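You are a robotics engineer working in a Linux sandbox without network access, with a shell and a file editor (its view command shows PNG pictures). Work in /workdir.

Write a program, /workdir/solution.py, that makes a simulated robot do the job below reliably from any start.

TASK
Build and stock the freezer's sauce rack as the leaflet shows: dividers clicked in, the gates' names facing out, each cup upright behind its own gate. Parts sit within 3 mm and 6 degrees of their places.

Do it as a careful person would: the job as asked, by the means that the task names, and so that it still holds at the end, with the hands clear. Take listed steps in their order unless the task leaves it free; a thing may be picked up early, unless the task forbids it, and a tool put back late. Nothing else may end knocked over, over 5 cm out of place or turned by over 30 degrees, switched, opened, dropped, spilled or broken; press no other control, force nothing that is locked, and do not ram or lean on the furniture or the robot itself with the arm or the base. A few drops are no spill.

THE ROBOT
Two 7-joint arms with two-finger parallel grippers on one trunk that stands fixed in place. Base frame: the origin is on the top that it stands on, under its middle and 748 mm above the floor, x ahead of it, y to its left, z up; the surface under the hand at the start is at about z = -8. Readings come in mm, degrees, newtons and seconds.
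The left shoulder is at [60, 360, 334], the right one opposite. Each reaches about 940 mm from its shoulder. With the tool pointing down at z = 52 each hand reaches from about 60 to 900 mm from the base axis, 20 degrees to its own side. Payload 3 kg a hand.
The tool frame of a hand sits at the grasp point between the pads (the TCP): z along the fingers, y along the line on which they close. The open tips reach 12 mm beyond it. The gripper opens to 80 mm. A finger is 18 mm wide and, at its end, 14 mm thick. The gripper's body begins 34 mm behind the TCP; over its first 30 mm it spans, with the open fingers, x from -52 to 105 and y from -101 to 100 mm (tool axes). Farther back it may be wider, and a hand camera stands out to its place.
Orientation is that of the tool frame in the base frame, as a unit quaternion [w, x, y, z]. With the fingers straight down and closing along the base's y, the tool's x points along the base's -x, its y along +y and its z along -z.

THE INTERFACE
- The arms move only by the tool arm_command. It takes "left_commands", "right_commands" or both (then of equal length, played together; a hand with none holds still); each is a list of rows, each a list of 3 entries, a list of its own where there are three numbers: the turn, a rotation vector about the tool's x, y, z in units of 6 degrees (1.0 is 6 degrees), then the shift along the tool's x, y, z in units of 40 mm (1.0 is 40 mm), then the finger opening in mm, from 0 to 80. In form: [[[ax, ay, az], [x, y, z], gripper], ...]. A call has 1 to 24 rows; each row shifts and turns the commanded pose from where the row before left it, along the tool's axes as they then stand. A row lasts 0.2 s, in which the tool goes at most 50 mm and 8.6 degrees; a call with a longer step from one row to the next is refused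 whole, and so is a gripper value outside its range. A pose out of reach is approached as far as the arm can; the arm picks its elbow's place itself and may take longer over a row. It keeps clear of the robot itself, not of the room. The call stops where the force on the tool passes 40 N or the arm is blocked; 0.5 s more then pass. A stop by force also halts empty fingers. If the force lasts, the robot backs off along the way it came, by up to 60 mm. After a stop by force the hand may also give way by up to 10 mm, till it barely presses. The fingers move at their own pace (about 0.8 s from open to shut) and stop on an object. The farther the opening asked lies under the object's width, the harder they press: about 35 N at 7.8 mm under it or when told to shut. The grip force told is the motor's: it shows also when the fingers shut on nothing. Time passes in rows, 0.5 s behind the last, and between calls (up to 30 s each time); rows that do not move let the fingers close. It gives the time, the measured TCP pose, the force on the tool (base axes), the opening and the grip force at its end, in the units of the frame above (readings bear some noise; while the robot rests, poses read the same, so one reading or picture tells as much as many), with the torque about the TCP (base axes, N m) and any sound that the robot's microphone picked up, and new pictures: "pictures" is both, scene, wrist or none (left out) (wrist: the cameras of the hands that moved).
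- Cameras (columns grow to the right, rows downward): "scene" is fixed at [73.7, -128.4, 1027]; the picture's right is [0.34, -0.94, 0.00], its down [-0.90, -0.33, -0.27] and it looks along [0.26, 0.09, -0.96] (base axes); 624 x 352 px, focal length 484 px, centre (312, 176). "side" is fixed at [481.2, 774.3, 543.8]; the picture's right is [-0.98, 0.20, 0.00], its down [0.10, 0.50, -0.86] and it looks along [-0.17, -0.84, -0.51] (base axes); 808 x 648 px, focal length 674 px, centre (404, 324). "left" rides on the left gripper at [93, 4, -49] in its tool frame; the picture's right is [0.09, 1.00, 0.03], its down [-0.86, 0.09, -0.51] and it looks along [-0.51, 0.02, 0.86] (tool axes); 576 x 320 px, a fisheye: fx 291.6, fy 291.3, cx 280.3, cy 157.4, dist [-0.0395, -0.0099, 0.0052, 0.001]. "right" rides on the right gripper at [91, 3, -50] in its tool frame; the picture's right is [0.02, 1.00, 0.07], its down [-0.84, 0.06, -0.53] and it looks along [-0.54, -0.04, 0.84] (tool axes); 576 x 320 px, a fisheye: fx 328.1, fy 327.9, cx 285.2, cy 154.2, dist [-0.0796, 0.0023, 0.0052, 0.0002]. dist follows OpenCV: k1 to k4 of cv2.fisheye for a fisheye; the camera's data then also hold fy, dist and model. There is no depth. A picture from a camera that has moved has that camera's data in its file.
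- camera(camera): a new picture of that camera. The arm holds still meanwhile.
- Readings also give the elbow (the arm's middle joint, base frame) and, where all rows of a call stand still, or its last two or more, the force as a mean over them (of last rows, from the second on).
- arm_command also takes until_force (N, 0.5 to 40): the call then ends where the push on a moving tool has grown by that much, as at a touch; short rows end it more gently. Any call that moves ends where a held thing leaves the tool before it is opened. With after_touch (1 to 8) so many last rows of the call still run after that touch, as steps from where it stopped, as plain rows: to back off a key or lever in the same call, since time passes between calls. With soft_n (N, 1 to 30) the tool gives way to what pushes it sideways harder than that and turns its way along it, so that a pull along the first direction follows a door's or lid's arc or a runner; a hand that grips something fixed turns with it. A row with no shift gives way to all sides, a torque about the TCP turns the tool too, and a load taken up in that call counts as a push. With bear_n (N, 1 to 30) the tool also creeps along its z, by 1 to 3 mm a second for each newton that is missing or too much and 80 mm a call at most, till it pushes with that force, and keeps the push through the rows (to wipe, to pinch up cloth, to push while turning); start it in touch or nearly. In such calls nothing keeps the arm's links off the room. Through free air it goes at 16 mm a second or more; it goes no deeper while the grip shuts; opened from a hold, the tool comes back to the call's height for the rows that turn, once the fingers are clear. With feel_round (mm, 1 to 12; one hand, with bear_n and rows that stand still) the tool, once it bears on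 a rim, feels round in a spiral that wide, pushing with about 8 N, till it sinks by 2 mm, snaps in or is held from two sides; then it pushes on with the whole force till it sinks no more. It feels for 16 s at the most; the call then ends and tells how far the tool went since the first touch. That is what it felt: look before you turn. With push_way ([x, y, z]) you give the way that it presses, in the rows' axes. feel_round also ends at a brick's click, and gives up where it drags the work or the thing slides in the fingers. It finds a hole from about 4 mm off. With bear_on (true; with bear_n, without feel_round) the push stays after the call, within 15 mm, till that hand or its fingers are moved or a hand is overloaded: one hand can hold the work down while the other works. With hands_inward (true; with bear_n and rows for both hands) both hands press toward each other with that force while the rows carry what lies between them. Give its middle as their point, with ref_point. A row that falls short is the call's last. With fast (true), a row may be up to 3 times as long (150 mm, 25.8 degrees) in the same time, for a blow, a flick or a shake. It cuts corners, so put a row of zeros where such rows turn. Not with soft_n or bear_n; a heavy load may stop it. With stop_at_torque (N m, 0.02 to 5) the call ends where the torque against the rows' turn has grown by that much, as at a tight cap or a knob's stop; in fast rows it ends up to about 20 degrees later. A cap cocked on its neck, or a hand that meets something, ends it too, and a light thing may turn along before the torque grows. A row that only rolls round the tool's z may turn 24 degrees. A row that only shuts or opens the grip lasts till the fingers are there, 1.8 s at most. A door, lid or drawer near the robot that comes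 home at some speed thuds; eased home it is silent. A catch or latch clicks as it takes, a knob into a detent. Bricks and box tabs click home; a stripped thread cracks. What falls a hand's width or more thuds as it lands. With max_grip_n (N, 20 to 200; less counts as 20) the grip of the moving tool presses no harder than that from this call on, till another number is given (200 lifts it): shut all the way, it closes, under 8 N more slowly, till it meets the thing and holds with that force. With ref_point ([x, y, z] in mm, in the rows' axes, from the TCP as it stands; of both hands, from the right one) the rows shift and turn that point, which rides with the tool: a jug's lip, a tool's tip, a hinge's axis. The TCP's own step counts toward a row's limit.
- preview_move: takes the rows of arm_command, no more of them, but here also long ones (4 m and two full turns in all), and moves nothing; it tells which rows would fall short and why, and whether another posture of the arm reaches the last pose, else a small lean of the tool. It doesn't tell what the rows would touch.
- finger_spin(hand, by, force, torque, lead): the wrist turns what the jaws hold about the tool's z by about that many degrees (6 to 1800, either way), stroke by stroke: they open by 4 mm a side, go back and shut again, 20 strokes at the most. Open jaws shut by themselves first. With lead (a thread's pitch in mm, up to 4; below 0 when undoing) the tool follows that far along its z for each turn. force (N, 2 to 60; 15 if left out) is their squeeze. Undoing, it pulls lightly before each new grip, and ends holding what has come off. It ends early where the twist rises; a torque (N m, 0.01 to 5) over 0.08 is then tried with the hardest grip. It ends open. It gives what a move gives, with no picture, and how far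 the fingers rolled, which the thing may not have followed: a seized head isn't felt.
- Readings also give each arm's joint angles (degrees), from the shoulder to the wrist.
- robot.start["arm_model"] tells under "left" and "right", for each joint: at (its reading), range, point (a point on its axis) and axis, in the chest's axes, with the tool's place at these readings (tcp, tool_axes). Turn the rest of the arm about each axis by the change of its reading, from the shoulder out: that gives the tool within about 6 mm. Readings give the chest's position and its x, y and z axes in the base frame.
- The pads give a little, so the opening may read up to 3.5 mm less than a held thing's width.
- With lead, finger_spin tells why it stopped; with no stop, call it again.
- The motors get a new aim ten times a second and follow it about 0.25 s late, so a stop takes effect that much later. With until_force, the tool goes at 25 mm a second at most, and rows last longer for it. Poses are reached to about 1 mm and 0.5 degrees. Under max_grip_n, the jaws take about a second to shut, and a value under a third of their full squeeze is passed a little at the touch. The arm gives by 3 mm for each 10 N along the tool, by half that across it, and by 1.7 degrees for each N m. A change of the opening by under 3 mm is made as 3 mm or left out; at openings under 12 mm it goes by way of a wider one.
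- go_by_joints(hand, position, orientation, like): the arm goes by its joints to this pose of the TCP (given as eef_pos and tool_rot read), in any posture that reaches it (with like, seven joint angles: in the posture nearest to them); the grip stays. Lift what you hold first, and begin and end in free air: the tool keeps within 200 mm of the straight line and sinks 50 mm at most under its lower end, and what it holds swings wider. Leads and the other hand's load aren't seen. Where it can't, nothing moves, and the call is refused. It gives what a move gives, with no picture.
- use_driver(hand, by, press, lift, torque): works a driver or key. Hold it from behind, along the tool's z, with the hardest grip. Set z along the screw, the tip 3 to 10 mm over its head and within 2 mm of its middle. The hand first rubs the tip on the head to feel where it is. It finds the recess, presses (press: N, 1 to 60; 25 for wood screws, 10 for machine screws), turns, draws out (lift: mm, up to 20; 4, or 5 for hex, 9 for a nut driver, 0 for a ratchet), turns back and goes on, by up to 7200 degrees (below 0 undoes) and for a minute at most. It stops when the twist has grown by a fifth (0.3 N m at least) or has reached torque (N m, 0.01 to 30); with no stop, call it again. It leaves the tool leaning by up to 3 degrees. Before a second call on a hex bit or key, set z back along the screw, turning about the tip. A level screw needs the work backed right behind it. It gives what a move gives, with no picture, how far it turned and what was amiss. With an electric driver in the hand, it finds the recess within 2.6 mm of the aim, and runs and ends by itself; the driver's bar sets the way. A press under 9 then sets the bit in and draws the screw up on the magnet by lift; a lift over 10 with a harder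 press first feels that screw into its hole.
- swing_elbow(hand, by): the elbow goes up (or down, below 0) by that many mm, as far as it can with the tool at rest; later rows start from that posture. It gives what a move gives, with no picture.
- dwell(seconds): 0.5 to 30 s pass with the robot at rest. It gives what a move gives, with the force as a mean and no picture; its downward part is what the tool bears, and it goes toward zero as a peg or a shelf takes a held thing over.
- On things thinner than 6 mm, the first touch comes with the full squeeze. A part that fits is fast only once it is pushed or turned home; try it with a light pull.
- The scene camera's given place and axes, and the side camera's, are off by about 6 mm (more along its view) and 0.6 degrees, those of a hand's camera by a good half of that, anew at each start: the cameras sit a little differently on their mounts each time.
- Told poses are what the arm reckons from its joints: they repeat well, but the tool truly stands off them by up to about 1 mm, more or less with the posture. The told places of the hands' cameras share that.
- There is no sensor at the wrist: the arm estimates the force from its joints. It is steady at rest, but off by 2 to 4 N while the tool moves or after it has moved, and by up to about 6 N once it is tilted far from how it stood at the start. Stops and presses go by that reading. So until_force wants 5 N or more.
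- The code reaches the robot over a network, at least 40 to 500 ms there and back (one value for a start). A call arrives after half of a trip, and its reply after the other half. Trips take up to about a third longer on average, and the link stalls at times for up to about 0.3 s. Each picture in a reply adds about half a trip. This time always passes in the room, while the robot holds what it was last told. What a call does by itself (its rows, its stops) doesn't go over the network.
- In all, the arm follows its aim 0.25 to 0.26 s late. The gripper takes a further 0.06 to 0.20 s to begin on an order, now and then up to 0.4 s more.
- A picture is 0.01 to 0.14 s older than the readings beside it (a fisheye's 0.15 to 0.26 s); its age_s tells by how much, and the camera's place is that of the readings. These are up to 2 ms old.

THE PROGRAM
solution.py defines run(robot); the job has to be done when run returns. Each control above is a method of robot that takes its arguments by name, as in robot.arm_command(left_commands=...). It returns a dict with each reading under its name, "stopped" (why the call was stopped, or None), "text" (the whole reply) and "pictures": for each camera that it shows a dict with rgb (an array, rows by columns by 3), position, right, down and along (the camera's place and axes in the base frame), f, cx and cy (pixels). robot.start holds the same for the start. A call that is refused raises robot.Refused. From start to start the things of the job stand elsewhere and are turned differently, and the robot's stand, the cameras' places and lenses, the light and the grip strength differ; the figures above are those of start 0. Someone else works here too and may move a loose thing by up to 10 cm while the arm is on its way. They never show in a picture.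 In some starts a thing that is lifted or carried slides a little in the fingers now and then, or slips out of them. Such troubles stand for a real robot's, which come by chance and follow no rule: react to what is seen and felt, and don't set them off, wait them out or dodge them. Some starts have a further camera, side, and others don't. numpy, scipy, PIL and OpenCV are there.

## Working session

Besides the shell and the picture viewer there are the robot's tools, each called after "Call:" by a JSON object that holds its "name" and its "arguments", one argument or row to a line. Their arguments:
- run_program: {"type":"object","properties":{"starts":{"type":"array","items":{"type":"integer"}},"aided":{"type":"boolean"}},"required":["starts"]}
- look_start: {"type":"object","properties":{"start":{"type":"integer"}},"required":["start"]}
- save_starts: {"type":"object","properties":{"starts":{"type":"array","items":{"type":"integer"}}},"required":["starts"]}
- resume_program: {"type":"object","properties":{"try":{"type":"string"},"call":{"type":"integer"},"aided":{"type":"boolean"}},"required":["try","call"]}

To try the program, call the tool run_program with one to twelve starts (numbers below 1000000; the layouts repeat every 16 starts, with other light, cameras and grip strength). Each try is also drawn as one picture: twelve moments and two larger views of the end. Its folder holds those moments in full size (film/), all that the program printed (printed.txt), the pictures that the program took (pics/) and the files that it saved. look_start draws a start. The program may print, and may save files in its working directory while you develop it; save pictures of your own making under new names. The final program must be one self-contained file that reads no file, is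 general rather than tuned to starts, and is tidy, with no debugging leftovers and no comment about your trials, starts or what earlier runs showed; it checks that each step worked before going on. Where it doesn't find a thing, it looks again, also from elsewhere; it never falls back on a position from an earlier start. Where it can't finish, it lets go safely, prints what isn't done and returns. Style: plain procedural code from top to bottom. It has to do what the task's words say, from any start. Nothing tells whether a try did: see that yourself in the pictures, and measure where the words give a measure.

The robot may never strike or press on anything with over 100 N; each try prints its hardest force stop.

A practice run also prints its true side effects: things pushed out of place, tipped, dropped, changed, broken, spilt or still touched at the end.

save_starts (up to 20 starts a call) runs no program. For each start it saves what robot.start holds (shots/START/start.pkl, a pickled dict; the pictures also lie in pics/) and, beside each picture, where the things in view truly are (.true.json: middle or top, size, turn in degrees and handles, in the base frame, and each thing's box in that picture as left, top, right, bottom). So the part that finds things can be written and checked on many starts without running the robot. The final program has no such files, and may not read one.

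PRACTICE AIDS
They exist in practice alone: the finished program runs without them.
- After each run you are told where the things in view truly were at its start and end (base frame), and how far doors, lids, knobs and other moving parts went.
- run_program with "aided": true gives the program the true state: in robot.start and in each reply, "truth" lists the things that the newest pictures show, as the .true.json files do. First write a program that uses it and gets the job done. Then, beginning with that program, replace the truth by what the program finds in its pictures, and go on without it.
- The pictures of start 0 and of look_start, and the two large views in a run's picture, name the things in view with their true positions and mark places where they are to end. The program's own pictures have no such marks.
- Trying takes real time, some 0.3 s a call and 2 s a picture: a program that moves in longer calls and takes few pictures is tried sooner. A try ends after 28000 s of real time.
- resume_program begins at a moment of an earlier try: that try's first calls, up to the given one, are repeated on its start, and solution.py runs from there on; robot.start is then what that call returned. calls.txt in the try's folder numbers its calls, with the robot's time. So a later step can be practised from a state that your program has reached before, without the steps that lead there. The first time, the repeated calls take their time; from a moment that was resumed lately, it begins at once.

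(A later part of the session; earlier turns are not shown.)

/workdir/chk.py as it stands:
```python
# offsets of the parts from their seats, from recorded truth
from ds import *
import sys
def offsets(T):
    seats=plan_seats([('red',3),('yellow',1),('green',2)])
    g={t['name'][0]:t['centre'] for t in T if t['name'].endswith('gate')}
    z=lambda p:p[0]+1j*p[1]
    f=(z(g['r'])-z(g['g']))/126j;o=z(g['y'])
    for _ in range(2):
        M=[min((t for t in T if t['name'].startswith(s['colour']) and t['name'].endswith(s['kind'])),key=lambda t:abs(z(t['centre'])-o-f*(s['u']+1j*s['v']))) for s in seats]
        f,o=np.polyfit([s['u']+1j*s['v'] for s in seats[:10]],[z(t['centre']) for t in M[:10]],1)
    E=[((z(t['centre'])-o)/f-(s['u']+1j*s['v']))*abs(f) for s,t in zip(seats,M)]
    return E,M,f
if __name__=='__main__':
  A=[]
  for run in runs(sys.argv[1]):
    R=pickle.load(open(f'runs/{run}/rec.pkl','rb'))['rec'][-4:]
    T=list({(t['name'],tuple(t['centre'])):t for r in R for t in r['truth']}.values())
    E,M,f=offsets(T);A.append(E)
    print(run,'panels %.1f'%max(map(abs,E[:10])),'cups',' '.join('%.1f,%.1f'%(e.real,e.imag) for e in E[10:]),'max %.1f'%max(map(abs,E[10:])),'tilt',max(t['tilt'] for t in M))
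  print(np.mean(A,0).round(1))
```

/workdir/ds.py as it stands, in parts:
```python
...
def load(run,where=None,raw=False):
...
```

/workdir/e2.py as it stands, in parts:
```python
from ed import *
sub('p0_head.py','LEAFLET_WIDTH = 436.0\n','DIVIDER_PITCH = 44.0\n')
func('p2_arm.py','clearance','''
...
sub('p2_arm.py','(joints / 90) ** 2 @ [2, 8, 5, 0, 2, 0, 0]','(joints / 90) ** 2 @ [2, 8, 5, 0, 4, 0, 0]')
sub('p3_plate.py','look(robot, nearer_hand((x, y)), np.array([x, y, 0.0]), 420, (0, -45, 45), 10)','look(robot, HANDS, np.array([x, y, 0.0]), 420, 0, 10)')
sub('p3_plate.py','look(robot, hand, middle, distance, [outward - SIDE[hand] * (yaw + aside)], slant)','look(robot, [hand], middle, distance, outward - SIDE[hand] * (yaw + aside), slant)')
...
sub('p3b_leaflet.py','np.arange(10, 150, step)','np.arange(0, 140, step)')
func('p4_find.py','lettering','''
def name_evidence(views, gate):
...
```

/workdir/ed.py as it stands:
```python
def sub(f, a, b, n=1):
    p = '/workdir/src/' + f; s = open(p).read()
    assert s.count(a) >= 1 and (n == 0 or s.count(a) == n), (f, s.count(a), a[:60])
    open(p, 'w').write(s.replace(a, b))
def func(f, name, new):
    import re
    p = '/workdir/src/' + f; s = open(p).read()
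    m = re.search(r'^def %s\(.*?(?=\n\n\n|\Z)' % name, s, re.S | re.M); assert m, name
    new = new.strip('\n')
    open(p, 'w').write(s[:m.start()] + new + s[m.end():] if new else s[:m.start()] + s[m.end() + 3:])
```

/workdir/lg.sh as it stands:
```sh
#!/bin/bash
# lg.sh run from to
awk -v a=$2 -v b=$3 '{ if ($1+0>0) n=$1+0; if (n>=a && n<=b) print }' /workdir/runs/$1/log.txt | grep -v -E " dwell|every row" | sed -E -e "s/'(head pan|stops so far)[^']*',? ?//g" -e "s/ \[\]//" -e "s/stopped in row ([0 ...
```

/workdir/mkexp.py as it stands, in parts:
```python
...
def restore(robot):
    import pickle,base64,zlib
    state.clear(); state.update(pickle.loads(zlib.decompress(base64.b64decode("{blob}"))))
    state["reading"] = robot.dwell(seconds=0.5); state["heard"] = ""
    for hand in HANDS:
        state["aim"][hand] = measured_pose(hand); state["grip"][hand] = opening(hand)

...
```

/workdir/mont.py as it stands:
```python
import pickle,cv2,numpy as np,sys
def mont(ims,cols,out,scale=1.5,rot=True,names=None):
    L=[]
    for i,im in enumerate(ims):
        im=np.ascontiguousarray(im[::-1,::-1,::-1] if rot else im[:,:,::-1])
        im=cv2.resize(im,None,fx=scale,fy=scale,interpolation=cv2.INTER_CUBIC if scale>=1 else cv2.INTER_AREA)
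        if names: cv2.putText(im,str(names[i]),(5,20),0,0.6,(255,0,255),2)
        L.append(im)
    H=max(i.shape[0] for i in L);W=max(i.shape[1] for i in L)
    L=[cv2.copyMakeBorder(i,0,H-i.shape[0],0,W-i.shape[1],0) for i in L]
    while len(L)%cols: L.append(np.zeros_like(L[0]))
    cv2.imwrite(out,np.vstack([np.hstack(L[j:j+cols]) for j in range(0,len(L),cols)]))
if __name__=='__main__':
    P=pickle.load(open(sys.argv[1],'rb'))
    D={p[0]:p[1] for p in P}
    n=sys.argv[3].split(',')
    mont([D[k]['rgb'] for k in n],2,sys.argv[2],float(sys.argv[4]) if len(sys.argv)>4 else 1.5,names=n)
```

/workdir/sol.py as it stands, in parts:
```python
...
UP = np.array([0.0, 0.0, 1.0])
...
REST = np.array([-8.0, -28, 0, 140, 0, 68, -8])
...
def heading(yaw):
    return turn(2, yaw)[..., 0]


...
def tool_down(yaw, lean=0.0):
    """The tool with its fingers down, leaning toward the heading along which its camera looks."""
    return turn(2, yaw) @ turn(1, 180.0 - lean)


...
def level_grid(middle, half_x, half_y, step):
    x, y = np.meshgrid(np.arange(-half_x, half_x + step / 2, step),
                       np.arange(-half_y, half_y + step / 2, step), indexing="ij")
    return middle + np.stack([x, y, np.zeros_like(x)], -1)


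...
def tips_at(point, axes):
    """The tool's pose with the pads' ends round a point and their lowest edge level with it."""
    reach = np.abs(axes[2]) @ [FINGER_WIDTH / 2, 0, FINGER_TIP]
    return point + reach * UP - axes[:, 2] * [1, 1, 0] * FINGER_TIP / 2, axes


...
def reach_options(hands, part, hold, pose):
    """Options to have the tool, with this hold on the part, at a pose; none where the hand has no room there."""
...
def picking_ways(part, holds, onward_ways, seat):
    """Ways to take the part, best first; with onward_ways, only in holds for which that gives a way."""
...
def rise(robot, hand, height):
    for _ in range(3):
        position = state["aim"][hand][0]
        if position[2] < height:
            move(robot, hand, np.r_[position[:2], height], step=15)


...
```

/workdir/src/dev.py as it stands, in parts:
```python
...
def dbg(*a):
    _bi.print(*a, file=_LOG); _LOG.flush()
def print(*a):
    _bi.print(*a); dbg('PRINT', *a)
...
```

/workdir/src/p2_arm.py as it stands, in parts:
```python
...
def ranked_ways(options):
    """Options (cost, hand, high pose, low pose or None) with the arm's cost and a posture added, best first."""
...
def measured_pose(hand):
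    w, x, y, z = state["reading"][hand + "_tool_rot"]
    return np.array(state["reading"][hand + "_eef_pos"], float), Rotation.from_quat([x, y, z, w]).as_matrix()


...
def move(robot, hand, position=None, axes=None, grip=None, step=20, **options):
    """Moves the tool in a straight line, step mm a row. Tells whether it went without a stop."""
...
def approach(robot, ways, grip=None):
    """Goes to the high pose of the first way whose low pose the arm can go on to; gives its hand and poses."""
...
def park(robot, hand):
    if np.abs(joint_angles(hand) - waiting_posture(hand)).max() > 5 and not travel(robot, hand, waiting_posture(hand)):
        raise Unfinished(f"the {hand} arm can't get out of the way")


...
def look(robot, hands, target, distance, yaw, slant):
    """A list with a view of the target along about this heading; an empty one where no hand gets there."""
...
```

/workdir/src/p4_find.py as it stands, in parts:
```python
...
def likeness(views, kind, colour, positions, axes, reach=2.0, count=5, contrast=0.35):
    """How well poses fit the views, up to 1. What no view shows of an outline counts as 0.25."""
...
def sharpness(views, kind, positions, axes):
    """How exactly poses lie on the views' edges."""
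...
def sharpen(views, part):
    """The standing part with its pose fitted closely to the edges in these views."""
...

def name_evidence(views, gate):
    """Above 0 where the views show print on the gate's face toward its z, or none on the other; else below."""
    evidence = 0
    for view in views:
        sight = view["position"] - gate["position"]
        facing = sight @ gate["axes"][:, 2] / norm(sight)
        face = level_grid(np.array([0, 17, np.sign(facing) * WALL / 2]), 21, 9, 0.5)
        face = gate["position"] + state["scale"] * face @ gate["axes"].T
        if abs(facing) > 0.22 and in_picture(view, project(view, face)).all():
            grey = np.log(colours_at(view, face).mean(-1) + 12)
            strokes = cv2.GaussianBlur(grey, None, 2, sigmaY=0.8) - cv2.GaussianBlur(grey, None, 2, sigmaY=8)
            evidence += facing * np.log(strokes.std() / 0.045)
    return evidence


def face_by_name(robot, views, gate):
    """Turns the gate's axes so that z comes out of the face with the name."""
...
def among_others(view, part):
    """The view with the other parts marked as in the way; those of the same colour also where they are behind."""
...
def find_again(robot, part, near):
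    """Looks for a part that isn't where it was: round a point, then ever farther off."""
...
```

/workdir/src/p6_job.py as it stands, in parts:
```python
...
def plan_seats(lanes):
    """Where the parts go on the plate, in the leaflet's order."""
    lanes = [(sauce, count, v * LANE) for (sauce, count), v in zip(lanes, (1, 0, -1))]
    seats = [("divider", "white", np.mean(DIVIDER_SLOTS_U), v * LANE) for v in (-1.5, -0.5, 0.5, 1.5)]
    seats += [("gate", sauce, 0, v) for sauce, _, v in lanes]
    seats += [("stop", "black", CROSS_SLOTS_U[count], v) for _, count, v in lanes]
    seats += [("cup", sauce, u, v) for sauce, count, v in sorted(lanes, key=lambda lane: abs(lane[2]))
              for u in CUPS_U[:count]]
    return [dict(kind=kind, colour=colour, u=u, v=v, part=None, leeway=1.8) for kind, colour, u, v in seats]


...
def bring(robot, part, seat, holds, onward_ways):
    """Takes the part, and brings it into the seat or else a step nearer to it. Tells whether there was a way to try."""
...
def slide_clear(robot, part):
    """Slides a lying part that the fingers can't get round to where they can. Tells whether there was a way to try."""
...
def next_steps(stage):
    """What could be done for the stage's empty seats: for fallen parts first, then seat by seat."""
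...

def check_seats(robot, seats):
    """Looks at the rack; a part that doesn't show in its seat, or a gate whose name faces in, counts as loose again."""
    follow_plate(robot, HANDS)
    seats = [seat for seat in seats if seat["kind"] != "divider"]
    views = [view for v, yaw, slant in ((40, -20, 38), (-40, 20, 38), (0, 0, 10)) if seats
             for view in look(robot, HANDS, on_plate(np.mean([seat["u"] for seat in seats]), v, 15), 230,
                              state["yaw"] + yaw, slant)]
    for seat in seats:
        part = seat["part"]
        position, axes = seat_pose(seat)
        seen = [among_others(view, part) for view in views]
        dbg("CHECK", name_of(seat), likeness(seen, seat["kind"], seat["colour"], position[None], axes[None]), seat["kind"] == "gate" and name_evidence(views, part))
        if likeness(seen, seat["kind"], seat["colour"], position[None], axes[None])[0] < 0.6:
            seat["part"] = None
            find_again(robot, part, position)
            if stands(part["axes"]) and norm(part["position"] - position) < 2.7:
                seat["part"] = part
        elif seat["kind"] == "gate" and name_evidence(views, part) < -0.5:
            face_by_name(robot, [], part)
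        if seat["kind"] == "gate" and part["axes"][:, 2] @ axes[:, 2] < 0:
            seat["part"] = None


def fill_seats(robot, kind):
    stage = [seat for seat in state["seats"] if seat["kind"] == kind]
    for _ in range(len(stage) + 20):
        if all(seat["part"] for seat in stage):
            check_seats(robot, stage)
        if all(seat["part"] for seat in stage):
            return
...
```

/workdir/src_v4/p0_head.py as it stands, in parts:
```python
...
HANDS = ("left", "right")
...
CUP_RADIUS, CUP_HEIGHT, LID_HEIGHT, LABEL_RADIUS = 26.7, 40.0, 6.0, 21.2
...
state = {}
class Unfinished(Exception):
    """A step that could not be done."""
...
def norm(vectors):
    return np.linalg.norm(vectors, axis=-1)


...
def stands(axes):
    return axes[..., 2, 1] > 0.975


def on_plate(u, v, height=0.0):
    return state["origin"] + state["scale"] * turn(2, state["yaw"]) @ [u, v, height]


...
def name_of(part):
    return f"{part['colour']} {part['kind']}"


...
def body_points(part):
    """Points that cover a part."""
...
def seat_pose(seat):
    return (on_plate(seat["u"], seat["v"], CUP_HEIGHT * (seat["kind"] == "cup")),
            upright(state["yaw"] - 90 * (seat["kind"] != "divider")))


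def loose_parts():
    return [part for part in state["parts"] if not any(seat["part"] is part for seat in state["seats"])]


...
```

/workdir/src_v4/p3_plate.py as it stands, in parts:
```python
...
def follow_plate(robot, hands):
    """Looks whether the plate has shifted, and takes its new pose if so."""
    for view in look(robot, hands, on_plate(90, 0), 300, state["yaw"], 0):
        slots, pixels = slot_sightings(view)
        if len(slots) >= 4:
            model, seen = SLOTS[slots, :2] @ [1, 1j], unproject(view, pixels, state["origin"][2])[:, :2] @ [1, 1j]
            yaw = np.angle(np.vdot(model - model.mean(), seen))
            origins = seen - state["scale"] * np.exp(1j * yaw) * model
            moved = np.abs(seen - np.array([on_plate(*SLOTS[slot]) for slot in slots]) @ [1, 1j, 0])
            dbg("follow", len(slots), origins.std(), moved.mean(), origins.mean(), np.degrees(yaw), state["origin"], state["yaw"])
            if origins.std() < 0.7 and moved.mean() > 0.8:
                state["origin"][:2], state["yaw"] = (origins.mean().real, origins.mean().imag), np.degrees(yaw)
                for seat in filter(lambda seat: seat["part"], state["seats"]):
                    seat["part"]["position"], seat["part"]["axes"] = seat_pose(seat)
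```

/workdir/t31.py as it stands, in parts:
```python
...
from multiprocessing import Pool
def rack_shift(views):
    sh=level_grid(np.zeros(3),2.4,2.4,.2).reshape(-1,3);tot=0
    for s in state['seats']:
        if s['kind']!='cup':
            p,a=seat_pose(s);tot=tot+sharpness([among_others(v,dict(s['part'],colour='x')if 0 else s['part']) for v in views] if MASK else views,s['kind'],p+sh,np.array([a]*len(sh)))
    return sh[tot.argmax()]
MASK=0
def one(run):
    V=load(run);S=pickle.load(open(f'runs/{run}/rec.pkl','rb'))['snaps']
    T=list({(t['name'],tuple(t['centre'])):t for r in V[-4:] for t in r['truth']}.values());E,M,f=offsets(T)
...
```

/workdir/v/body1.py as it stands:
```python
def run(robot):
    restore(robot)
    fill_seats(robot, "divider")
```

```bash
cd /workdir && cp -r src src_v5 && python3 - <<'P'
from ed import *
sub('p0_head.py','''    return (on_plate(seat["u"], seat["v"], CUP_HEIGHT * (seat["kind"] == "cup")),''','''    return (on_plate(seat["u"], seat["v"], CUP_HEIGHT * (seat["kind"] == "cup")) + seat["nudge"],''')
sub('p6_job.py','part=None, leeway=1.8)','part=None, leeway=1.8, nudge=0)')
sub('p4_find.py','''def name_evidence(views, gate):''','''def rack_shift(views):
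    """By how much these views show the built rack away from where it is reckoned to be."""
    shifts = level_grid(np.zeros(3), 2.4, 2.4, 0.2).reshape(-1, 3)
    walls = [seat["part"] for seat in state["seats"] if seat["kind"] != "cup"]
    return shifts[sum(sharpness(views, wall["kind"], wall["position"] + shifts, np.array([wall["axes"]] * len(shifts)))
                      for wall in walls).argmax()]


def name_evidence(views, gate):''')
sub('p3_plate.py','''    """Looks whether the plate has shifted, and takes its new pose if so."""
    for view in look(robot, hands, on_plate(90, 0), 300, state["yaw"], 0):''','''    """Looks whether the plate has shifted, and takes its new pose if so. Gives the views."""
    views = look(robot, hands, on_plate(90, 0), 300, state["yaw"], 0)
    for view in views:''')
sub('p3_plate.py','''                    seat["part"]["position"], seat["part"]["axes"] = seat_pose(seat)''','''                    seat["part"]["position"], seat["part"]["axes"] = seat_pose(seat)
    return views''')
func('p6_job.py','check_seats','''
def check_seats(robot, seats):
    """Looks at the rack; a part that is missing, a gate that faces in or a cup off its place counts as loose again."""
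    from_above = follow_plate(robot, HANDS)
    seats = [seat for seat in seats if seat["kind"] != "divider"]
    views = [view for v, yaw, slant in ((40, -20, 38), (-40, 20, 38), (0, 0, 10)) if seats
             for view in look(robot, HANDS, on_plate(np.mean([seat["u"] for seat in seats]), v, 15), 230,
                              state["yaw"] + yaw, slant)]
    for seat in seats:
        part = seat["part"]
        position, axes = seat_pose(seat)
        seen = [among_others(view, part) for view in views]
        dbg("CHECK", name_of(seat), likeness(seen, seat["kind"], seat["colour"], position[None], axes[None]), seat["kind"] == "gate" and name_evidence(views, part))
        if likeness(seen, seat["kind"], seat["colour"], position[None], axes[None])[0] < 0.6:
            seat["part"] = None
            find_again(robot, part, position)
            if stands(part["axes"]) and norm(part["position"] - position) < 2.7:
                seat["part"] = part
        elif seat["kind"] == "gate" and name_evidence(views, part) < -0.5:
            face_by_name(robot, [], part)
        if seat["kind"] == "gate" and part["axes"][:, 2] @ axes[:, 2] < 0:
            seat["part"] = None
        if seat["kind"] == "cup" and seat["part"]:
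            part.update(sharpen(from_above + views, part))
            offset = part["position"] - (position - seat["nudge"] + rack_shift(from_above + views))
            dbg("CHECK offset", offset, norm(offset))
            if norm(offset) > seat["leeway"] - 0.3:
                seat.update(part=None, nudge=seat["nudge"] - offset / norm(offset))
''')
func('p6_job.py','fill_seats','''
def make_room(robot, fallen):
    """Frees one of the fallen parts, by sliding it or by taking a loose cup from its side, where there is a way."""
    cups = [cup for part in fallen for cup in loose_parts()
            if cup["kind"] == "cup" and stands(cup["axes"]) and norm(body_points(part) - cup["position"]).min() < 75]
    return (any(slide_clear(robot, part) for part in fallen)
            or any(bring(robot, cup, None, seating_holds, None) for cup in cups))


def fill_seats(robot, kind):
    stage = [seat for seat in state["seats"] if seat["kind"] == kind]
    for _ in range(len(stage) + 20):
        if all(seat["part"] for seat in stage):
            check_seats(robot, stage)
        if all(seat["part"] for seat in stage):
            return
        fallen = [part for part in loose_parts() if part["kind"] == kind and not stands(part["axes"])]
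        if not (any(bring(robot, *step) for step in next_steps(stage)) or make_room(robot, fallen)):
            raise Unfinished(f"a {kind} is out of reach")
    raise Unfinished(f"the {kind}s don't go into place")
''')
P
./b.sh; python3 ev.py 021_start43 | tail -25; cat mkexp.py v/body1.py t29.py
```

```text
153 white divider seat seat r pick154 o3.5 DROP0.0 S178(wd 0.95 t0/0 e0) S187(wd 0.92 t0/0 e1)
204 white divider seat seat r pick205 o3.5 DROP1.0 S226(wd 0.94 t0/0 e2) S237(wd 0.94 t0/0 e1)
273 yellow gate seat seat r pick274 o3.5 DROP0.55 S295(yg 0.89 t97/95 e2) S304(yg 0.93 t96/95 e2)
306 yellow gate roug None r pick307 o0.0 S325(yg 0.90 t95/96 e2) S334(yg 0.95 t96/96 e1)
355 yellow gate fall None r pick356 S372(yg 0.89 t95/96 e1) S381(yg 0.96 t95/96 e1)
384 yellow gate slide [-28.98  -7.76   0.  ] S401(yg 0.70 t96/96 e1) S414(yg 0.75 t95/96 e1)
416 yellow gate roug None l pick417 S433(yg 0.69 t96/96 e1) S446(yg 0.73 t95/96 e1)
448 yellow gate roug None l pick449 S465(yg 0.69 t96/96 e1) S478(yg 0.74 t95/96 e0)
PRINT Not done: a gate is out of reach. Not in the rack: yellow gate, black stop, black stop, black stop, yellow cup, red cup, red cup, red cup, green
# mkexp.py RUN bodyfile [n]: solution.py = sol.py + state of RUN (snapshot at call n) + body's run()
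import sys,pickle,base64,zlib
d=pickle.load(open(f'runs/{sys.argv[1]}/rec.pkl','rb'))
st=d['state']
if len(sys.argv)>3: st=pickle.loads(d['snaps'][int(sys.argv[3])])
f,y,t,w=st['leaflet']
if t<3: st['leaflet']=(f,y,t*57.2958,w)
blob=base64.b64encode(zlib.compress(pickle.dumps(st))).decode()
pre=f'''

def restore(robot):
    import pickle,base64,zlib
    state.clear(); state.update(pickle.loads(zlib.decompress(base64.b64decode("{blob}"))))
    state["reading"] = robot.dwell(seconds=0.5); state["heard"] = ""
    for hand in HANDS:
        state["aim"][hand] = measured_pose(hand); state["grip"][hand] = opening(hand)

'''
open('solution.py','w').write(open('sol.py').read()+pre+open(sys.argv[2]).read()+open('src/dev.py').read())
def run(robot):
    restore(robot)
    fill_seats(robot, "divider")
# replan every pick of a run offline
from ds import *
import sys,re
from multiprocessing import Pool
def one(run):
    V=load(run);S=pickle.load(open(f'runs/{run}/rec.pkl','rb'))['snaps'];rd=state['reading'];n=0
    for l in open(f'runs/{run}/log.txt'):
        if l.startswith('BRING'):break
        m=re.match(r'(\d+) ',l);n=int(m[1]) if m else n
    state.update(pickle.loads(S[n]));state['reading']=dict(rd,**{h+'_joint angles':REST for h in HANDS});out=[]
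    for kind in ('divider','gate','stop','cup'):
        stage=[s for s in state['seats'] if s['kind']==kind]
        for _ in range(12):
            if all(s['part'] for s in stage):break
            for part,seat,holds,on in next_steps(stage):
                W=picking_ways(part,holds(part),on,seat)
                if W:
                    c,h,hi,lo,_=W[0];o=on(h,part,lo,seat)[0];out.append(f"{kind[0]}{'*'*(holds is not seating_holds)}{c:.0f}")
                    if on is seating_ways: state['handy_places'].append((kind,pose_of(part)));seat['part']=part
                    part['position'],part['axes']=carried(pose_of(part),lo,o[3]);break
            else: out.append('FAIL');break
    return run+' '+' '.join(out)
with Pool(2) as p: print('\n'.join(p.map(one,sum((runs(a) for a in sys.argv[1:]),[]))))
```

```bash
cd /workdir && sed -i "s/^blob=/for s in st['seats']: s.setdefault('nudge',0)\nblob=/" mkexp.py && W=150 ./lg.sh 021_start43 476 485; grep -n "check_seats" runs/021_start47/log.txt | tail -22 | cut -c1-100; tail -3 runs/021_start43/calls.txt
```

```text
476 933.2 go_ l approach [325.2,-184.4,132.4] F [-0.7,-1.0,0.1] o 79.6 0.0 
478 camera left look
SEEN ('yellow gate','gate',array([ 333.12,-163.3 ,  -4.63]),array([-0.72,-0.69,-0.09]),np.float64(0.7419206455394212))
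PRINT Not done: a gate is out of reach. Not in the rack: yellow gate,black stop,black stop,black stop,yellow cup,red cup,red cup,red cup,green cup,gre
479 943.2 go_ l park [533.0,137.6,260.4] F [-0.4,-0.5,-1.1] o 79.6 0.1 
480 946.1 go_ l park [455.3,415.7,377.9] F [-1.2,-0.7,-1.1] o 79.6 0.0 
real 985.3428440093994 cpu 137.516366409 {'origin': array([225.31,-45.15,  3.39]),'yaw': np.float64(6.354812049426637),'scale': np.float64(0.971402573
420:464 869.5 go_ r approach<look<look_from_three_sides<find_again<check_seats [236.4, -8.7, 248.8] 
421:466 camera right look<look_from_three_sides<find_again<check_seats
423:467 879.5 go_ r park<approach<look<look_from_three_sides<find_again<check_seats [455.4, -415.8, 
424:468 882.7 go_ l approach<look<look_from_three_sides<find_again<check_seats [320.4, -23.2, 128.2]
425:470 camera left look<look_from_three_sides<find_again<check_seats
426:471 887.4 go_ l approach<look<look_from_three_sides<find_again<check_seats [300.3, 21.8, 134.7] 
427:473 camera left look<look_from_three_sides<find_again<check_seats
428:474 891.8 go_ l park<approach<look<look_from_three_sides<find_again<check_seats [455.7, 415.4, 3
429:475 894.1 go_ r approach<look<look_from_three_sides<find_again<check_seats [287.0, 3.7, 140.2] F
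430:477 camera right look<look_from_three_sides<find_again<check_seats
744:831 1539.0 go_ l park<approach<look<follow_plate<check_seats [455.8, 415.4, 377.3] F [1.7, 0.3, 
745:832 1541.7 go_ r approach<look<follow_plate<check_seats [367.9, -6.1, 222.0] F [1.2, 0.1, -0.9] 
746:834 camera right look<follow_plate<check_seats
747:835 1545.5 go_ r park<approach<look<check_seats [455.2, -416.7, 376.9] F [1.5, 0.5, 0.3] o 79.7 
748:836 1546.9 arm l approach<look<check_seats [455.7, 415.8, 377.2] F [1.7, 0.8, -0.5] o 79.7 0.1 q
749:837 1549.1 go_ l approach<look<check_seats [263.5, 73.0, 159.4] F [2.1, 0.5, 0.6] o 79.7 0.0 q [
750:839 camera left look<check_seats
751:840 1553.1 go_ l park<approach<look<check_seats [455.6, 415.8, 377.4] F [1.1, 0.3, -0.1] o 79.7 
752:841 1555.5 go_ r approach<look<check_seats [249.7, -48.7, 164.3] F [1.8, 0.0, 0.5] o 79.7 0.0 q 
753:843 camera right look<check_seats
754:844 1558.9 go_ r approach<look<check_seats [320.6, 1.9, 172.7] F [0.2, -0.2, -1.4] o 79.7 0.1 q 
755:846 camera right look<check_seats
478 934.5 s camera
479 943.2 s go_by_joints
480 946.1 s go_by_joints
```

```bash
cd /workdir && cat > v/body2.py <<'P'
def run(robot):
    restore(robot)
    fill_seats(robot, "gate")
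P
python3 mkexp.py 021_start43 v/body2.py 478
```

```text
(no output)
```

Call:
{"name": "resume_program", "arguments": {
  "try": "021_start43",
  "call": 478,
  "aided": true
}}

```text
start 43: the program ran to its end; ended at 1460 s after 255 calls; force stops 0; side effects: none; picture: runs/022_start43/film.png
truly, at the start (base frame, mm): red marinara gate middle [423.0, -191.0, 15.0], turned 123.0 degrees; black back stop middle [457.0, -346.0, 22.0], turned 119.0 degrees; red marinara cup middle [251.0, -281.0, 10.0], turned -71.0 degrees; red marinara cup middle [301.0, -203.0, 10.0], turned -92.0 degrees; red marinara cup middle [260.0, -407.0, 10.0], turned -66.0 degrees; yellow alfredo gate middle [416.0, -284.0, 15.0], turned -58.0 degrees; black back stop middle [463.0, -253.0, 22.0], turned -57.0 degrees; yellow alfredo cup middle [172.0, -118.0, 10.0], turned -112.0 degrees; green pesto gate middle [376.0, -221.0, 15.0], turned -57.0 degrees; black back stop middle [503.0, -316.0, 22.0], turned -57.0 degrees; green pesto cup middle [356.0, -424.0, 10.0], turned -103.0 degrees; green pesto cup middle [318.0, -332.0, 10.0], turned -85.0 degrees; white divider middle [296.0, 315.0, 14.0], turned 70.0 degrees; white divider middle [282.0, 275.0, 14.0], turned 70.0 degrees; white divider middle [268.0, 234.0, 14.0], turned 70.0 degrees; white divider middle [253.0, 194.0, 14.0], turned 70.0 degrees
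truly, at the end (base frame, mm): red marinara gate middle [218.0, 15.0, 14.0], turned -84.0 degrees; black back stop middle [457.0, -346.0, 22.0], turned 119.0 degrees; red marinara cup middle [251.0, -281.0, 10.0], turned -71.0 degrees; red marinara cup middle [309.0, -194.0, 10.0], turned -81.0 degrees; red marinara cup middle [260.0, -407.0, 10.0], turned -66.0 degrees; yellow alfredo gate middle [225.0, -45.0, 14.0], turned -84.0 degrees; black back stop middle [464.0, -254.0, 22.0], turned -57.0 degrees; yellow alfredo cup middle [172.0, -118.0, 10.0], turned -112.0 degrees; green pesto gate middle [232.0, -106.0, 14.0], turned -84.0 degrees; black back stop middle [504.0, -316.0, 22.0], turned -57.0 degrees; green pesto cup middle [356.0, -424.0, 10.0], turned -103.0 degrees; green pesto cup middle [318.0, -332.0, 10.0], turned -85.0 degrees; white divider middle [305.0, 55.0, 14.0], turned 96.0 degrees; white divider middle [312.0, -5.0, 14.0], turned 96.0 degrees; white divider middle [318.0, -66.0, 14.0], turned 96.0 degrees; white divider middle [325.0, -127.0, 14.0], turned 96.0 degrees
```

```bash
cd /workdir && python3 ev.py 022_start43; sed -i 's/"gate"/"cup"/' v/body2.py; python3 mkexp.py 021_start47 v/body2.py 830
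```

```text
3 red cup seat None l pick4 S24(rc 0.98 t0/0 e1) S37(rc 0.99 t0/0 e1)
40 yellow gate slide [28.98  7.76  0.  ] S60(yg 0.91 t95/96 e1) S69(yg 0.96 t95/96 e0)
71 yellow gate fall None r pick72 o1.6 S90(yg 0.91 t96/96 e1) S99(yg 0.95 t95/96 e1)
104 yellow gate slide [-30.   0.   0.] S123(yg 0.76 t96/96 e2) S136(yg 0.81 t98/96 e1)
138 yellow gate fall None l pick139 S157(yg 0.74 t96/96 e1) S170(yg 0.82 t96/96 e1)
172 yellow gate roug None l pick173 o56.2 lay180 S197(yg 0.79 t96/96 e1) S206(yg 0.84 t96/96 e1)
209 yellow gate fall pass l pick210 o49.5 hand217 o3.5 set229 follow238 check244 Crg[0.81]0.83 Cyg[0.89]0.82 Cgg[0.76]1.34
```

Call:
{"name": "resume_program", "arguments": {
  "try": "021_start47",
  "call": 830,
  "aided": true
}}

```text
start 47: the program crashed; ended at 2390 s after 398 calls; force stops 0; side effects: none; picture: runs/023_start47/film.png
truly, at the start (base frame, mm): red marinara gate middle [456.0, -193.0, 23.0], turned -84.0 degrees; black back stop middle [463.0, -270.0, 31.0], turned 99.0 degrees; red marinara cup middle [345.0, -249.0, 18.0], turned 76.0 degrees; red marinara cup middle [390.0, -362.0, 18.0], turned 165.0 degrees; red marinara cup middle [315.0, -176.0, 18.0], turned -108.0 degrees; yellow alfredo gate middle [514.0, -187.0, 23.0], turned -84.0 degrees; black back stop middle [522.0, -265.0, 31.0], turned -84.0 degrees; yellow alfredo cup middle [241.0, -270.0, 18.0], turned 2.0 degrees; green pesto gate middle [529.0, -342.0, 23.0], turned -84.0 degrees; black back stop middle [471.0, -348.0, 31.0], turned 96.0 degrees; green pesto cup middle [245.0, -173.0, 18.0], turned -83.0 degrees; green pesto cup middle [219.0, -353.0, 18.0], turned -66.0 degrees; white divider middle [369.0, 389.0, 23.0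], turned 101.0 degrees; white divider middle [377.0, 345.0, 23.0], turned 101.0 degrees; white divider middle [386.0, 300.0, 23.0], turned 101.0 degrees; white divider middle [394.0, 256.0, 23.0], turned 101.0 degrees
truly, at the end (base frame, mm): red marinara gate middle [242.0, 85.0, 23.0], turned -96.0 degrees; black back stop middle [417.0, 65.0, 30.0], turned 84.0 degrees; red marinara cup middle [329.0, 74.0, 32.0], turned 137.0 degrees; red marinara cup middle [274.0, 80.0, 32.0], turned 68.0 degrees; red marinara cup middle [386.0, 68.0, 32.0], turned 162.0 degrees; yellow alfredo gate middle [235.0, 21.0, 23.0], turned -96.0 degrees; black back stop middle [297.0, 14.0, 30.0], turned -97.0 degrees; yellow alfredo cup middle [264.0, 20.0, 32.0], turned 112.0 degrees; green pesto gate middle [227.0, -43.0, 23.0], turned -96.0 degrees; black back stop middle [346.0, -57.0, 30.0], turned 83.0 degrees; green pesto cup middle [259.0, -48.0, 32.0], turned 115.0 degrees; green pesto cup middle [315.0, -55.0, 32.0], turned -36.0 degrees; white divider middle [341.0, 106.0, 22.0], turned 84.0 degrees; white divider middle [333.0, 42.0, 22.0], turned 84.0 degrees; white divider middle [326.0, -22.0, 22.0], turned 84.0 degrees; white divider middle [319.0, -86.0, 22.0], turned 83.0 degrees
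Traceback (most recent call last):
  File "solution.py", line 1806, in run
    _run(spy)
    ~~~~^^^^^
  File "solution.py", line 1752, in run
    fill_seats(robot, "cup")
    ~~~~~~~~~~^^^^^^^^^^^^^^
  File "solution.py", line 1697, in fill_seats
    raise Unfinished(f"a {kind} is out of reach")
<run_path>.Unfinished: a cup is out of reach
```

```bash
cd /workdir && grep -E "^(CHECK|BRING|SEEN|follow)" runs/023_start47/log.txt | cut -c1-150 | head -90; python3 chk.py '021_start47'
```

```text
CHECK yellow cup [0.92] False
CHECK offset [-1.58 -0.26  0.  ] 1.6020522126637091
CHECK red cup [-0.02] False
SEEN ('red cup', 'cup', array([321.  , -30.9 ,  40.18]), array([0.16, 0.97, 0.18]), np.float64(0.561599751806243))
SEEN ('red cup', 'cup', array([320.98, -57.91,  55.53]), array([ 0.  , -0.27,  0.96]), np.float64(0.5751567290667096))
CHECK red cup [0.84] False
CHECK offset [ 0.41 -0.8   0.  ] 0.8968998532288769
CHECK red cup [0.04] False
SEEN ('red cup', 'cup', array([556.35, -16.4 ,  65.51]), array([ 0.38,  0.92, -0.04]), np.float64(0.4088853706816081))
SEEN ('red cup', 'cup', array([319.77, -46.51,  52.63]), array([-0.,  0.,  1.]), np.float64(0.3128337245248258))
SEEN ('red cup', 'cup', array([331.51,  81.  ,  52.63]), array([-0.,  0.,  1.]), np.float64(0.2579866898059845))
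SEEN ('red cup', 'cup', array([321.61, -47.41,  52.63]), array([0., 0., 1.]), np.float64(0.3251956376805902))
SEEN ('red cup', 'cup', array([324.91,  81.49,  52.63]), array([0., 0., 1.]), np.float64(0.2670612106472254))
SEEN ('red cup', 'cup', array([ 449.61, -343.51,   30.94]), array([ 0.79,  0.6 , -0.09]), np.float64(0.4707683971578583))
SEEN ('red cup', 'cup', array([ 410.46, -376.9 ,   27.21]), array([-0.81, -0.55,  0.22]), np.float64(0.8699558180994005))
CHECK green cup [0.07] False
SEEN ('green cup', 'cup', array([235.55, -41.97,  43.55]), array([-0.88,  0.4 ,  0.27]), np.float64(0.7594137050360183))
SEEN ('green cup', 'cup', array([235.58, -42.17,  42.59]), array([-0.89,  0.39,  0.24]), np.float64(0.8330688161461284))
CHECK green cup [-0.37] False
SEEN ('green cup', 'cup', array([ 277.6 , -132.86,   32.45]), array([-0.1 , -0.97,  0.2 ]), np.float64(0.6793203206782539))
SEEN ('green cup', 'cup', array([ 277.55, -134.1 ,   25.  ]), array([-0.11, -0.98,  0.14]), np.float64(0.7759869153505812))
BRING red cup fall seat r
SEEN ('red cup', 'cup', array([322.42, -42.31,  40.21]), array([0.1 , 0.99, 0.07]), np.float64(0.7186199153349765))
SEEN ('red cup', 'cup', array([319.79, -38.39,  47.  ]), array([-0.03,  0.95,  0.32]), np.float64(0.746277947820812))
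BRING red cup fall pass r
BRING red cup fall None l
SEEN ('red cup', 'cup', array([321.98, -37.08,  38.79]), array([0.07, 0.99, 0.08]), np.float64(0.7636781232537219))
SEEN ('red cup', 'cup', array([320.64, -35.99,  38.83]), array([-0.01,  0.99,  0.11]), np.float64(0.7915801799941348))
BRING red cup fall pass r
BRING green cup fall pass l
SEEN ('green cup', 'cup', array([238.17, -42.79,  39.4 ]), array([-0.9 ,  0.42,  0.15]), np.float64(0.8421971561373895))
SEEN ('green cup', 'cup', array([238.99, -39.69,  39.  ]), array([-0.9 ,  0.41,  0.15]), np.float64(0.8353772872081648))
BRING green cup fall pass r
BRING green cup fall pass l
BRING red cup seat seat l
CHECK yellow cup [0.85] False
CHECK offset [-1.11  2.92  0.  ] 3.1213723623495313
CHECK red cup [0.92] False
CHECK offset [ 1.58 -1.1   0.  ] 1.9237023237174211
CHECK red cup [0.82] False
CHECK offset [ 0.46 -0.8   0.  ] 0.9231206568465063
CHECK red cup [0.83] False
CHECK offset [ 0.62 -1.14  0.  ] 1.2996023646626416
CHECK green cup [0.94] False
CHECK offset [ 0.13 -0.67  0.  ] 0.6813217959353395
CHECK green cup [0.92] False
CHECK offset [ 0.18 -1.99 -0.  ] 1.9986272051926732
021_start47 panels 0.6 cups -0.7,-1.4 -0.1,-1.4 0.5,0.1 -1.5,-2.7 0.6,-1.3 1.2,-0.8 max 3.1 tilt 0
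[ 0. +0.j  -0.3-0.1j -0.6-0.1j  0.1-0.1j -0.2+0.1j  0.1+0.1j  0.4+0.2j  0.2+0.j   0.1+0.2j  0.2-0.3j -0.7-1.4j -0.1-1.4j  0.5+0.1j -1.5-2.7j  0.6-1.3j  1.2-0.8j]
```

```bash
cd /workdir && cat ds.py; tail -12 runs/023_start47/log.txt | cut -c1-160; cat > t32.py <<'P'
from ds import *
V=load('023_start47');state['reading']=dict(state['reading'],**{h+'_joint angles':REST for h in HANDS})
stage=[s for s in state['seats'] if s['kind']=='cup']
for part,seat,holds,on in next_steps(stage):
    H=holds(part);O=[o for h in H for o in reach_options(HANDS,part,h,h)]
    print(name_of(part),part['position'],seat_pose(seat)[0],holds.__name__,on.__name__,len(H),len(O),len(ranked_ways(O)),len(picking_ways(part,H,on,seat)))
P
python3 t32.py
```

```text
import pickle,glob,numpy as np,importlib,cv2
import sol
from sol import *
np.set_printoptions(suppress=True,linewidth=200,precision=1)
def load(run,where=None,raw=False):
    d=pickle.load(open(f'runs/{run}/rec.pkl','rb'));state.clear();state.update(d["state"]);V=[]
    if raw: state["mount"]={h:np.zeros(6) for h in HANDS}
    for r in d['rec']:
        p=r['pic']
        state['reading']=r['reading']
        v=as_view(r['camera'],p) if r['camera'] in HANDS else dict(p,camera=r['camera'],rgb=p['rgb'].astype(np.float32),position=np.array(p['position'],float),axes=np.array([p['right'],p['down'],p['along']],float))
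        V.append(dict(v,n=r['n'],where=r['where'],truth=r['truth'],reading=r['reading']))
    state['reading']=d['rec'][0]['reading']
    return [v for v in V if where is None or where in v['where']]
def runs(pat): return [p.split('/')[1] for p in sorted(glob.glob(f'runs/{pat}/rec.pkl'),key=lambda p:(p[:8],int(p.split('start')[1].split('/')[0])))]
def truth0(V,upto=90):
    T={}
    for v in V:
        if v['n']<upto:
            for t in v['truth']:
                if not any(k[0]==t['name'] and norm(np.subtract(k[1],t['centre']))<8 for k in T): T[(t['name'],tuple(t['centre']))]=t
    return list(T.values())
from mont import mont
def u8(a): return np.clip(a,0,255).astype(np.uint8)
_g=sol.gap_to_leaflet
def gap_to_leaflet(p):
    f,y,t,w=state['leaflet']
    if t<3: state['leaflet']=(f,y,np.degrees(t),w)
    return _g(p)
sol.gap_to_leaflet=gap_to_leaflet
Traceback (most recent call last):
  File "solution.py", line 1806, in run
    _run(spy)
    ~~~~^^^^^
  File "solution.py", line 1752, in run
    fill_seats(robot, "cup")
    ~~~~~~~~~~^^^^^^^^^^^^^^
  File "solution.py", line 1697, in fill_seats
    raise Unfinished(f"a {kind} is out of reach")
<run_path>.Unfinished: a cup is out of reach

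real 727.3851249217987 cpu 194.96277981699998 {'origin': array([234.64,  19.5 ,  11.81]), 'yaw': np.float64(-6.30186378848034), 'scale': np.float64(1.0206200975
yellow cup [264.7  20.   52.6] [265.9  15.1  52.6] seating_holds seating_ways 72 0 0 0
yellow cup [264.7  20.   52.6] [265.9  15.1  52.6] fetching_holds standing_ways 144 0 0 0
yellow cup [264.7  20.   52.6] [265.9  15.1  52.6] fetching_holds seating_ways 144 0 0 0
```

```bash
cd /workdir && ls runs | grep 017; grep -n "follow_plate<check_seats" runs/017_start30/log.txt | tail -4 | cut -c1-100; tail -3 runs/017_start30/calls.txt; cat > v/body3.py <<'P'
def run(robot):
    restore(robot)
    def cups():
        r = robot.camera(camera="scene")
        return [(t['name'][:3], t['centre'], t['tilt']) for t in r['truth'] if t['name'].endswith('cup')]
    for h in HANDS: park(robot, h)
    dbg("T", cups())
    seats = [s for s in state["seats"] if s["kind"] == "cup"]
    for index, yaw, length, deeper in ((0, 90, 2.5, 0), (0, -90, 2.5, 1), (0, 0, 2.5, 2), (2, 90, 2.5, 0), (2, -90, 2.5, -0.7)):
        part = seats[index]["part"]
        shift = length * heading(state["yaw"] + yaw)
        position, axes = tips_at(part["position"], tool_down(0))
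        hand, _, touching = approach(robot, ranked_ways([(0, h, (np.r_[position[:2], state["clutter_z"] + 35], axes), (position, axes)) for h in HANDS]), 0)
        move(robot, hand, touching[0] + 4 * UP, step=5)
        move(robot, hand, touching[0] - 8 * UP, step=1.2, until_force=6)
        move(robot, hand, measured_pose(hand)[0] - deeper * UP)
        move(robot, hand, state["aim"][hand][0] + shift, step=1, until_force=15)
        rise(robot, hand, state["clutter_z"] + 60)
        park(robot, hand)
        dbg("T", shift, cups())
P
```

```text
017_start30
017_start31
017_start32
017_start33
017_start34
017_start36
017_start37
017_start38
017_start39
017_start40
017_start41
017_start42
512:557 941.3 go_ l park<approach<look<follow_plate<check_seats [455.5, 415.9, 377.8] F [-0.5, -0.9,
513:558 942.4 arm r approach<look<follow_plate<check_seats [455.1, -414.9, 377.4] F [0.0, 0.0, 0.3] 
514:559 945.3 go_ r approach<look<follow_plate<check_seats [417.9, -18.6, 218.1] F [-3.2, 0.5, 1.0] 
515:561 camera right look<follow_plate<check_seats
572 965.2 s dwell
573 965.4 s camera
574 968.8 s go_by_joints
```

```bash
cd /workdir && python3 mkexp.py 017_start30 v/body3.py 557
```

```text
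(no output)
```

Call:
{"name": "resume_program", "arguments": {
  "try": "017_start30",
  "call": 557,
  "aided": true
}}

```text
start 30: the program ran to its end; ended at 1008 s after 49 calls; force stops 0; side effects: none; picture: runs/024_start30/film.png
truly, at the start (base frame, mm): red marinara gate middle [450.0, -195.0, 18.0], turned 86.0 degrees; black back stop middle [445.0, -274.0, 25.0], turned 86.0 degrees; red marinara cup middle [348.0, -402.0, 13.0], turned -85.0 degrees; red marinara cup middle [232.0, -384.0, 13.0], turned -158.0 degrees; red marinara cup middle [206.0, -290.0, 13.0], turned -93.0 degrees; yellow alfredo gate middle [440.0, -353.0, 18.0], turned 86.0 degrees; black back stop middle [504.0, -278.0, 25.0], turned 86.0 degrees; yellow alfredo cup middle [298.0, -236.0, 13.0], turned -73.0 degrees; green pesto gate middle [509.0, -198.0, 18.0], turned 86.0 degrees; black back stop middle [499.0, -357.0, 25.0], turned 86.0 degrees; green pesto cup middle [366.0, -310.0, 13.0], turned -98.0 degrees; green pesto cup middle [376.0, -229.0, 13.0], turned -96.0 degrees; white divider middle [308.0, 323.0, 17.0], turned 93.0 degrees; white divider middle [311.0, 277.0, 17.0], turned 93.0 degrees; white divider middle [313.0, 232.0, 17.0], turned 93.0 degrees; white divider middle [315.0, 186.0, 17.0], turned 93.0 degrees
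truly, at the end (base frame, mm): red marinara gate middle [267.0, 22.0, 17.0], turned -80.0 degrees; black back stop middle [443.0, 52.0, 25.0], turned 100.0 degrees; red marinara cup middle [355.0, 38.0, 27.0], turned -66.0 degrees; red marinara cup middle [412.0, 46.0, 27.0], turned -131.0 degrees; red marinara cup middle [298.0, 27.0, 27.0], turned -177.0 degrees; yellow alfredo gate middle [278.0, -42.0, 17.0], turned -80.0 degrees; black back stop middle [340.0, -31.0, 25.0], turned 100.0 degrees; yellow alfredo cup middle [311.0, -39.0, 27.0], turned -23.0 degrees; green pesto gate middle [288.0, -107.0, 17.0], turned -80.0 degrees; black back stop middle [408.0, -86.0, 25.0], turned 100.0 degrees; green pesto cup middle [376.0, -92.0, 27.0], turned -32.0 degrees; green pesto cup middle [320.0, -101.0, 27.0], turned -70.0 degrees; white divider middle [357.0, 71.0, 17.0], turned 100.0 degrees; white divider middle [368.0, 6.0, 17.0], turned 100.0 degrees; white divider middle [379.0, -58.0, 17.0], turned 100.0 degrees; white divider middle [390.0, -123.0, 17.0], turned -80.0 degrees
```

```bash
cd /workdir && grep -E "^T|arm" runs/024_start30/log.txt | sed 's/ q \[[^]]*\]//; s/, /,/g' | cut -c1-250
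```

```text
T [('red',[355.0,38.0,27.0],0),('red',[412.0,46.0,27.0],0),('red',[298.0,27.0,27.0],0),('yel',[309.0,-37.0,27.0],0),('gre',[376.0,-92.0,27.0],0),('gre',[320.0,-101.0,27.0],0)]
3 940.4 arm r approach [455.4,-415.9,378.1] F [0.8,0.2,-0.3] o 0.0 11.2 
6 945.0 arm r  [309.2,-37.5,63.9] F [0.3,1.2,1.4] o 0.0 11.2 
7 946.8 arm r  [309.0,-37.5,59.7] F [-0.3,0.5,1.4] o 0.0 11.2 ["stopped in row 6 (right hand): the force on the tool changed by as much as was asked; the commanded pose now lies on the row's line,as far along as the tool go"]
8 947.7 arm r  [309.1,-37.5,59.7] F [1.3,-0.9,0.2] o 0.0 11.5 
9 949.0 arm r  [309.0,-35.2,59.5] F [-0.6,0.4,1.1] o 0.0 11.1 
10 950.6 arm r rise [307.9,-35.4,120.9] F [-0.8,-0.1,1.3] o 0.0 11.3 
T [-0.41  2.47  0.  ] [('red',[355.0,38.0,27.0],0),('red',[412.0,46.0,27.0],0),('red',[298.0,27.0,27.0],0),('yel',[309.0,-37.0,27.0],0),('gre',[376.0,-92.0,27.0],0),('gre',[320.0,-101.0,27.0],0)]
15 958.0 arm r  [308.6,-37.6,63.8] F [-1.0,0.3,1.4] o 0.0 11.3 
16 959.9 arm r  [308.4,-37.3,59.7] F [-0.8,0.4,1.4] o 0.0 11.4 ["stopped in row 6 (right hand): the force on the tool changed by as much as was asked; the commanded pose now lies on the row's line,as far along as the tool go"]
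17 960.8 arm r  [308.6,-37.3,59.4] F [-0.2,0.3,4.1] o 0.0 11.5 
18 962.0 arm r  [309.4,-38.7,59.5] F [-0.7,2.0,4.2] o 0.0 11.9 
19 963.7 arm r rise [309.2,-39.9,120.8] F [1.4,-0.1,1.2] o 0.0 11.6 
T [ 0.41 -2.47  0.  ] [('red',[355.0,38.0,27.0],0),('red',[412.0,46.0,27.0],0),('red',[298.0,27.0,27.0],0),('yel',[309.0,-39.0,27.0],0),('gre',[376.0,-92.0,27.0],0),('gre',[320.0,-101.0,27.0],0)]
24 970.9 arm r  [308.9,-37.5,63.2] F [0.5,0.1,2.0] o 0.0 11.5 
25 972.8 arm r  [308.8,-37.4,59.7] F [0.9,0.2,1.4] o 0.0 11.8 ["stopped in row 6 (right hand): the force on the tool changed by as much as was asked; the commanded pose now lies on the row's line,as far along as the tool go"]
26 973.6 arm r  [308.9,-37.4,59.4] F [-0.3,-1.2,6.9] o 0.0 11.3 
27 974.9 arm r  [310.2,-37.0,59.2] F [-0.8,0.6,7.0] o 0.0 11.5 
28 976.5 arm r rise [311.1,-37.7,121.4] F [0.1,1.0,0.9] o 0.0 11.4 
T [2.47 0.41 0.  ] [('red',[355.0,38.0,27.0],0),('red',[412.0,46.0,27.0],0),('red',[298.0,27.0,27.0],0),('yel',[311.0,-39.0,27.0],0),('gre',[376.0,-92.0,27.0],0),('gre',[320.0,-101.0,27.0],0)]
31 982.0 arm l approach [455.3,416.0,376.8] F [0.7,-0.3,-0.3] o 0.0 4.4 
34 986.4 arm l  [354.8,36.9,63.2] F [-0.9,-0.6,-0.3] o 0.0 5.5 
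35 988.4 arm l  [354.9,36.7,59.7] F [-2.0,0.5,3.4] o 0.0 5.3 ["stopped in row 6 (left hand): the force on the tool changed by as much as was asked; the commanded pose now lies on the row's line,as far along as the tool got"]
36 989.2 arm l  [354.9,36.7,59.7] F [-0.8,-0.1,-0.4] o 0.0 5.1 
37 990.5 arm l  [354.7,39.0,59.8] F [-0.6,0.0,-0.2] o 0.0 5.1 
38 992.1 arm l rise [353.8,39.3,121.0] F [-0.3,1.3,-1.0] o 0.0 4.5 
T [-0.41  2.47  0.  ] [('red',[355.0,38.0,27.0],0),('red',[412.0,46.0,27.0],0),('red',[298.0,27.0,27.0],0),('yel',[311.0,-39.0,27.0],0),('gre',[376.0,-92.0,27.0],0),('gre',[320.0,-101.0,27.0],0)]
43 999.4 arm l  [354.8,37.3,63.6] F [-0.2,-0.1,0.4] o 0.0 4.9 
44 1001.3 arm l  [354.9,37.6,59.5] F [0.6,-0.2,-0.2] o 0.0 4.5 ["stopped in row 6 (left hand): the force on the tool changed by as much as was asked; the commanded pose now lies on the row's line,as far along as the tool got"]
45 1002.1 arm l  [354.5,37.7,60.4] F [0.3,0.1,-0.6] o 0.0 4.7 
46 1003.4 arm l  [354.9,35.2,60.8] F [-0.6,0.9,-0.9] o 0.0 5.0 
47 1005.0 arm l rise [354.6,34.5,121.6] F [-0.4,0.4,-2.2] o 0.0 4.9 
T [ 0.41 -2.47  0.  ] [('red',[355.0,38.0,27.0],0),('red',[412.0,46.0,27.0],0),('red',[298.0,27.0,27.0],0),('yel',[311.0,-39.0,27.0],0),('gre',[376.0,-92.0,27.0],0),('gre',[320.0,-101.0,27.0],0)]
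```

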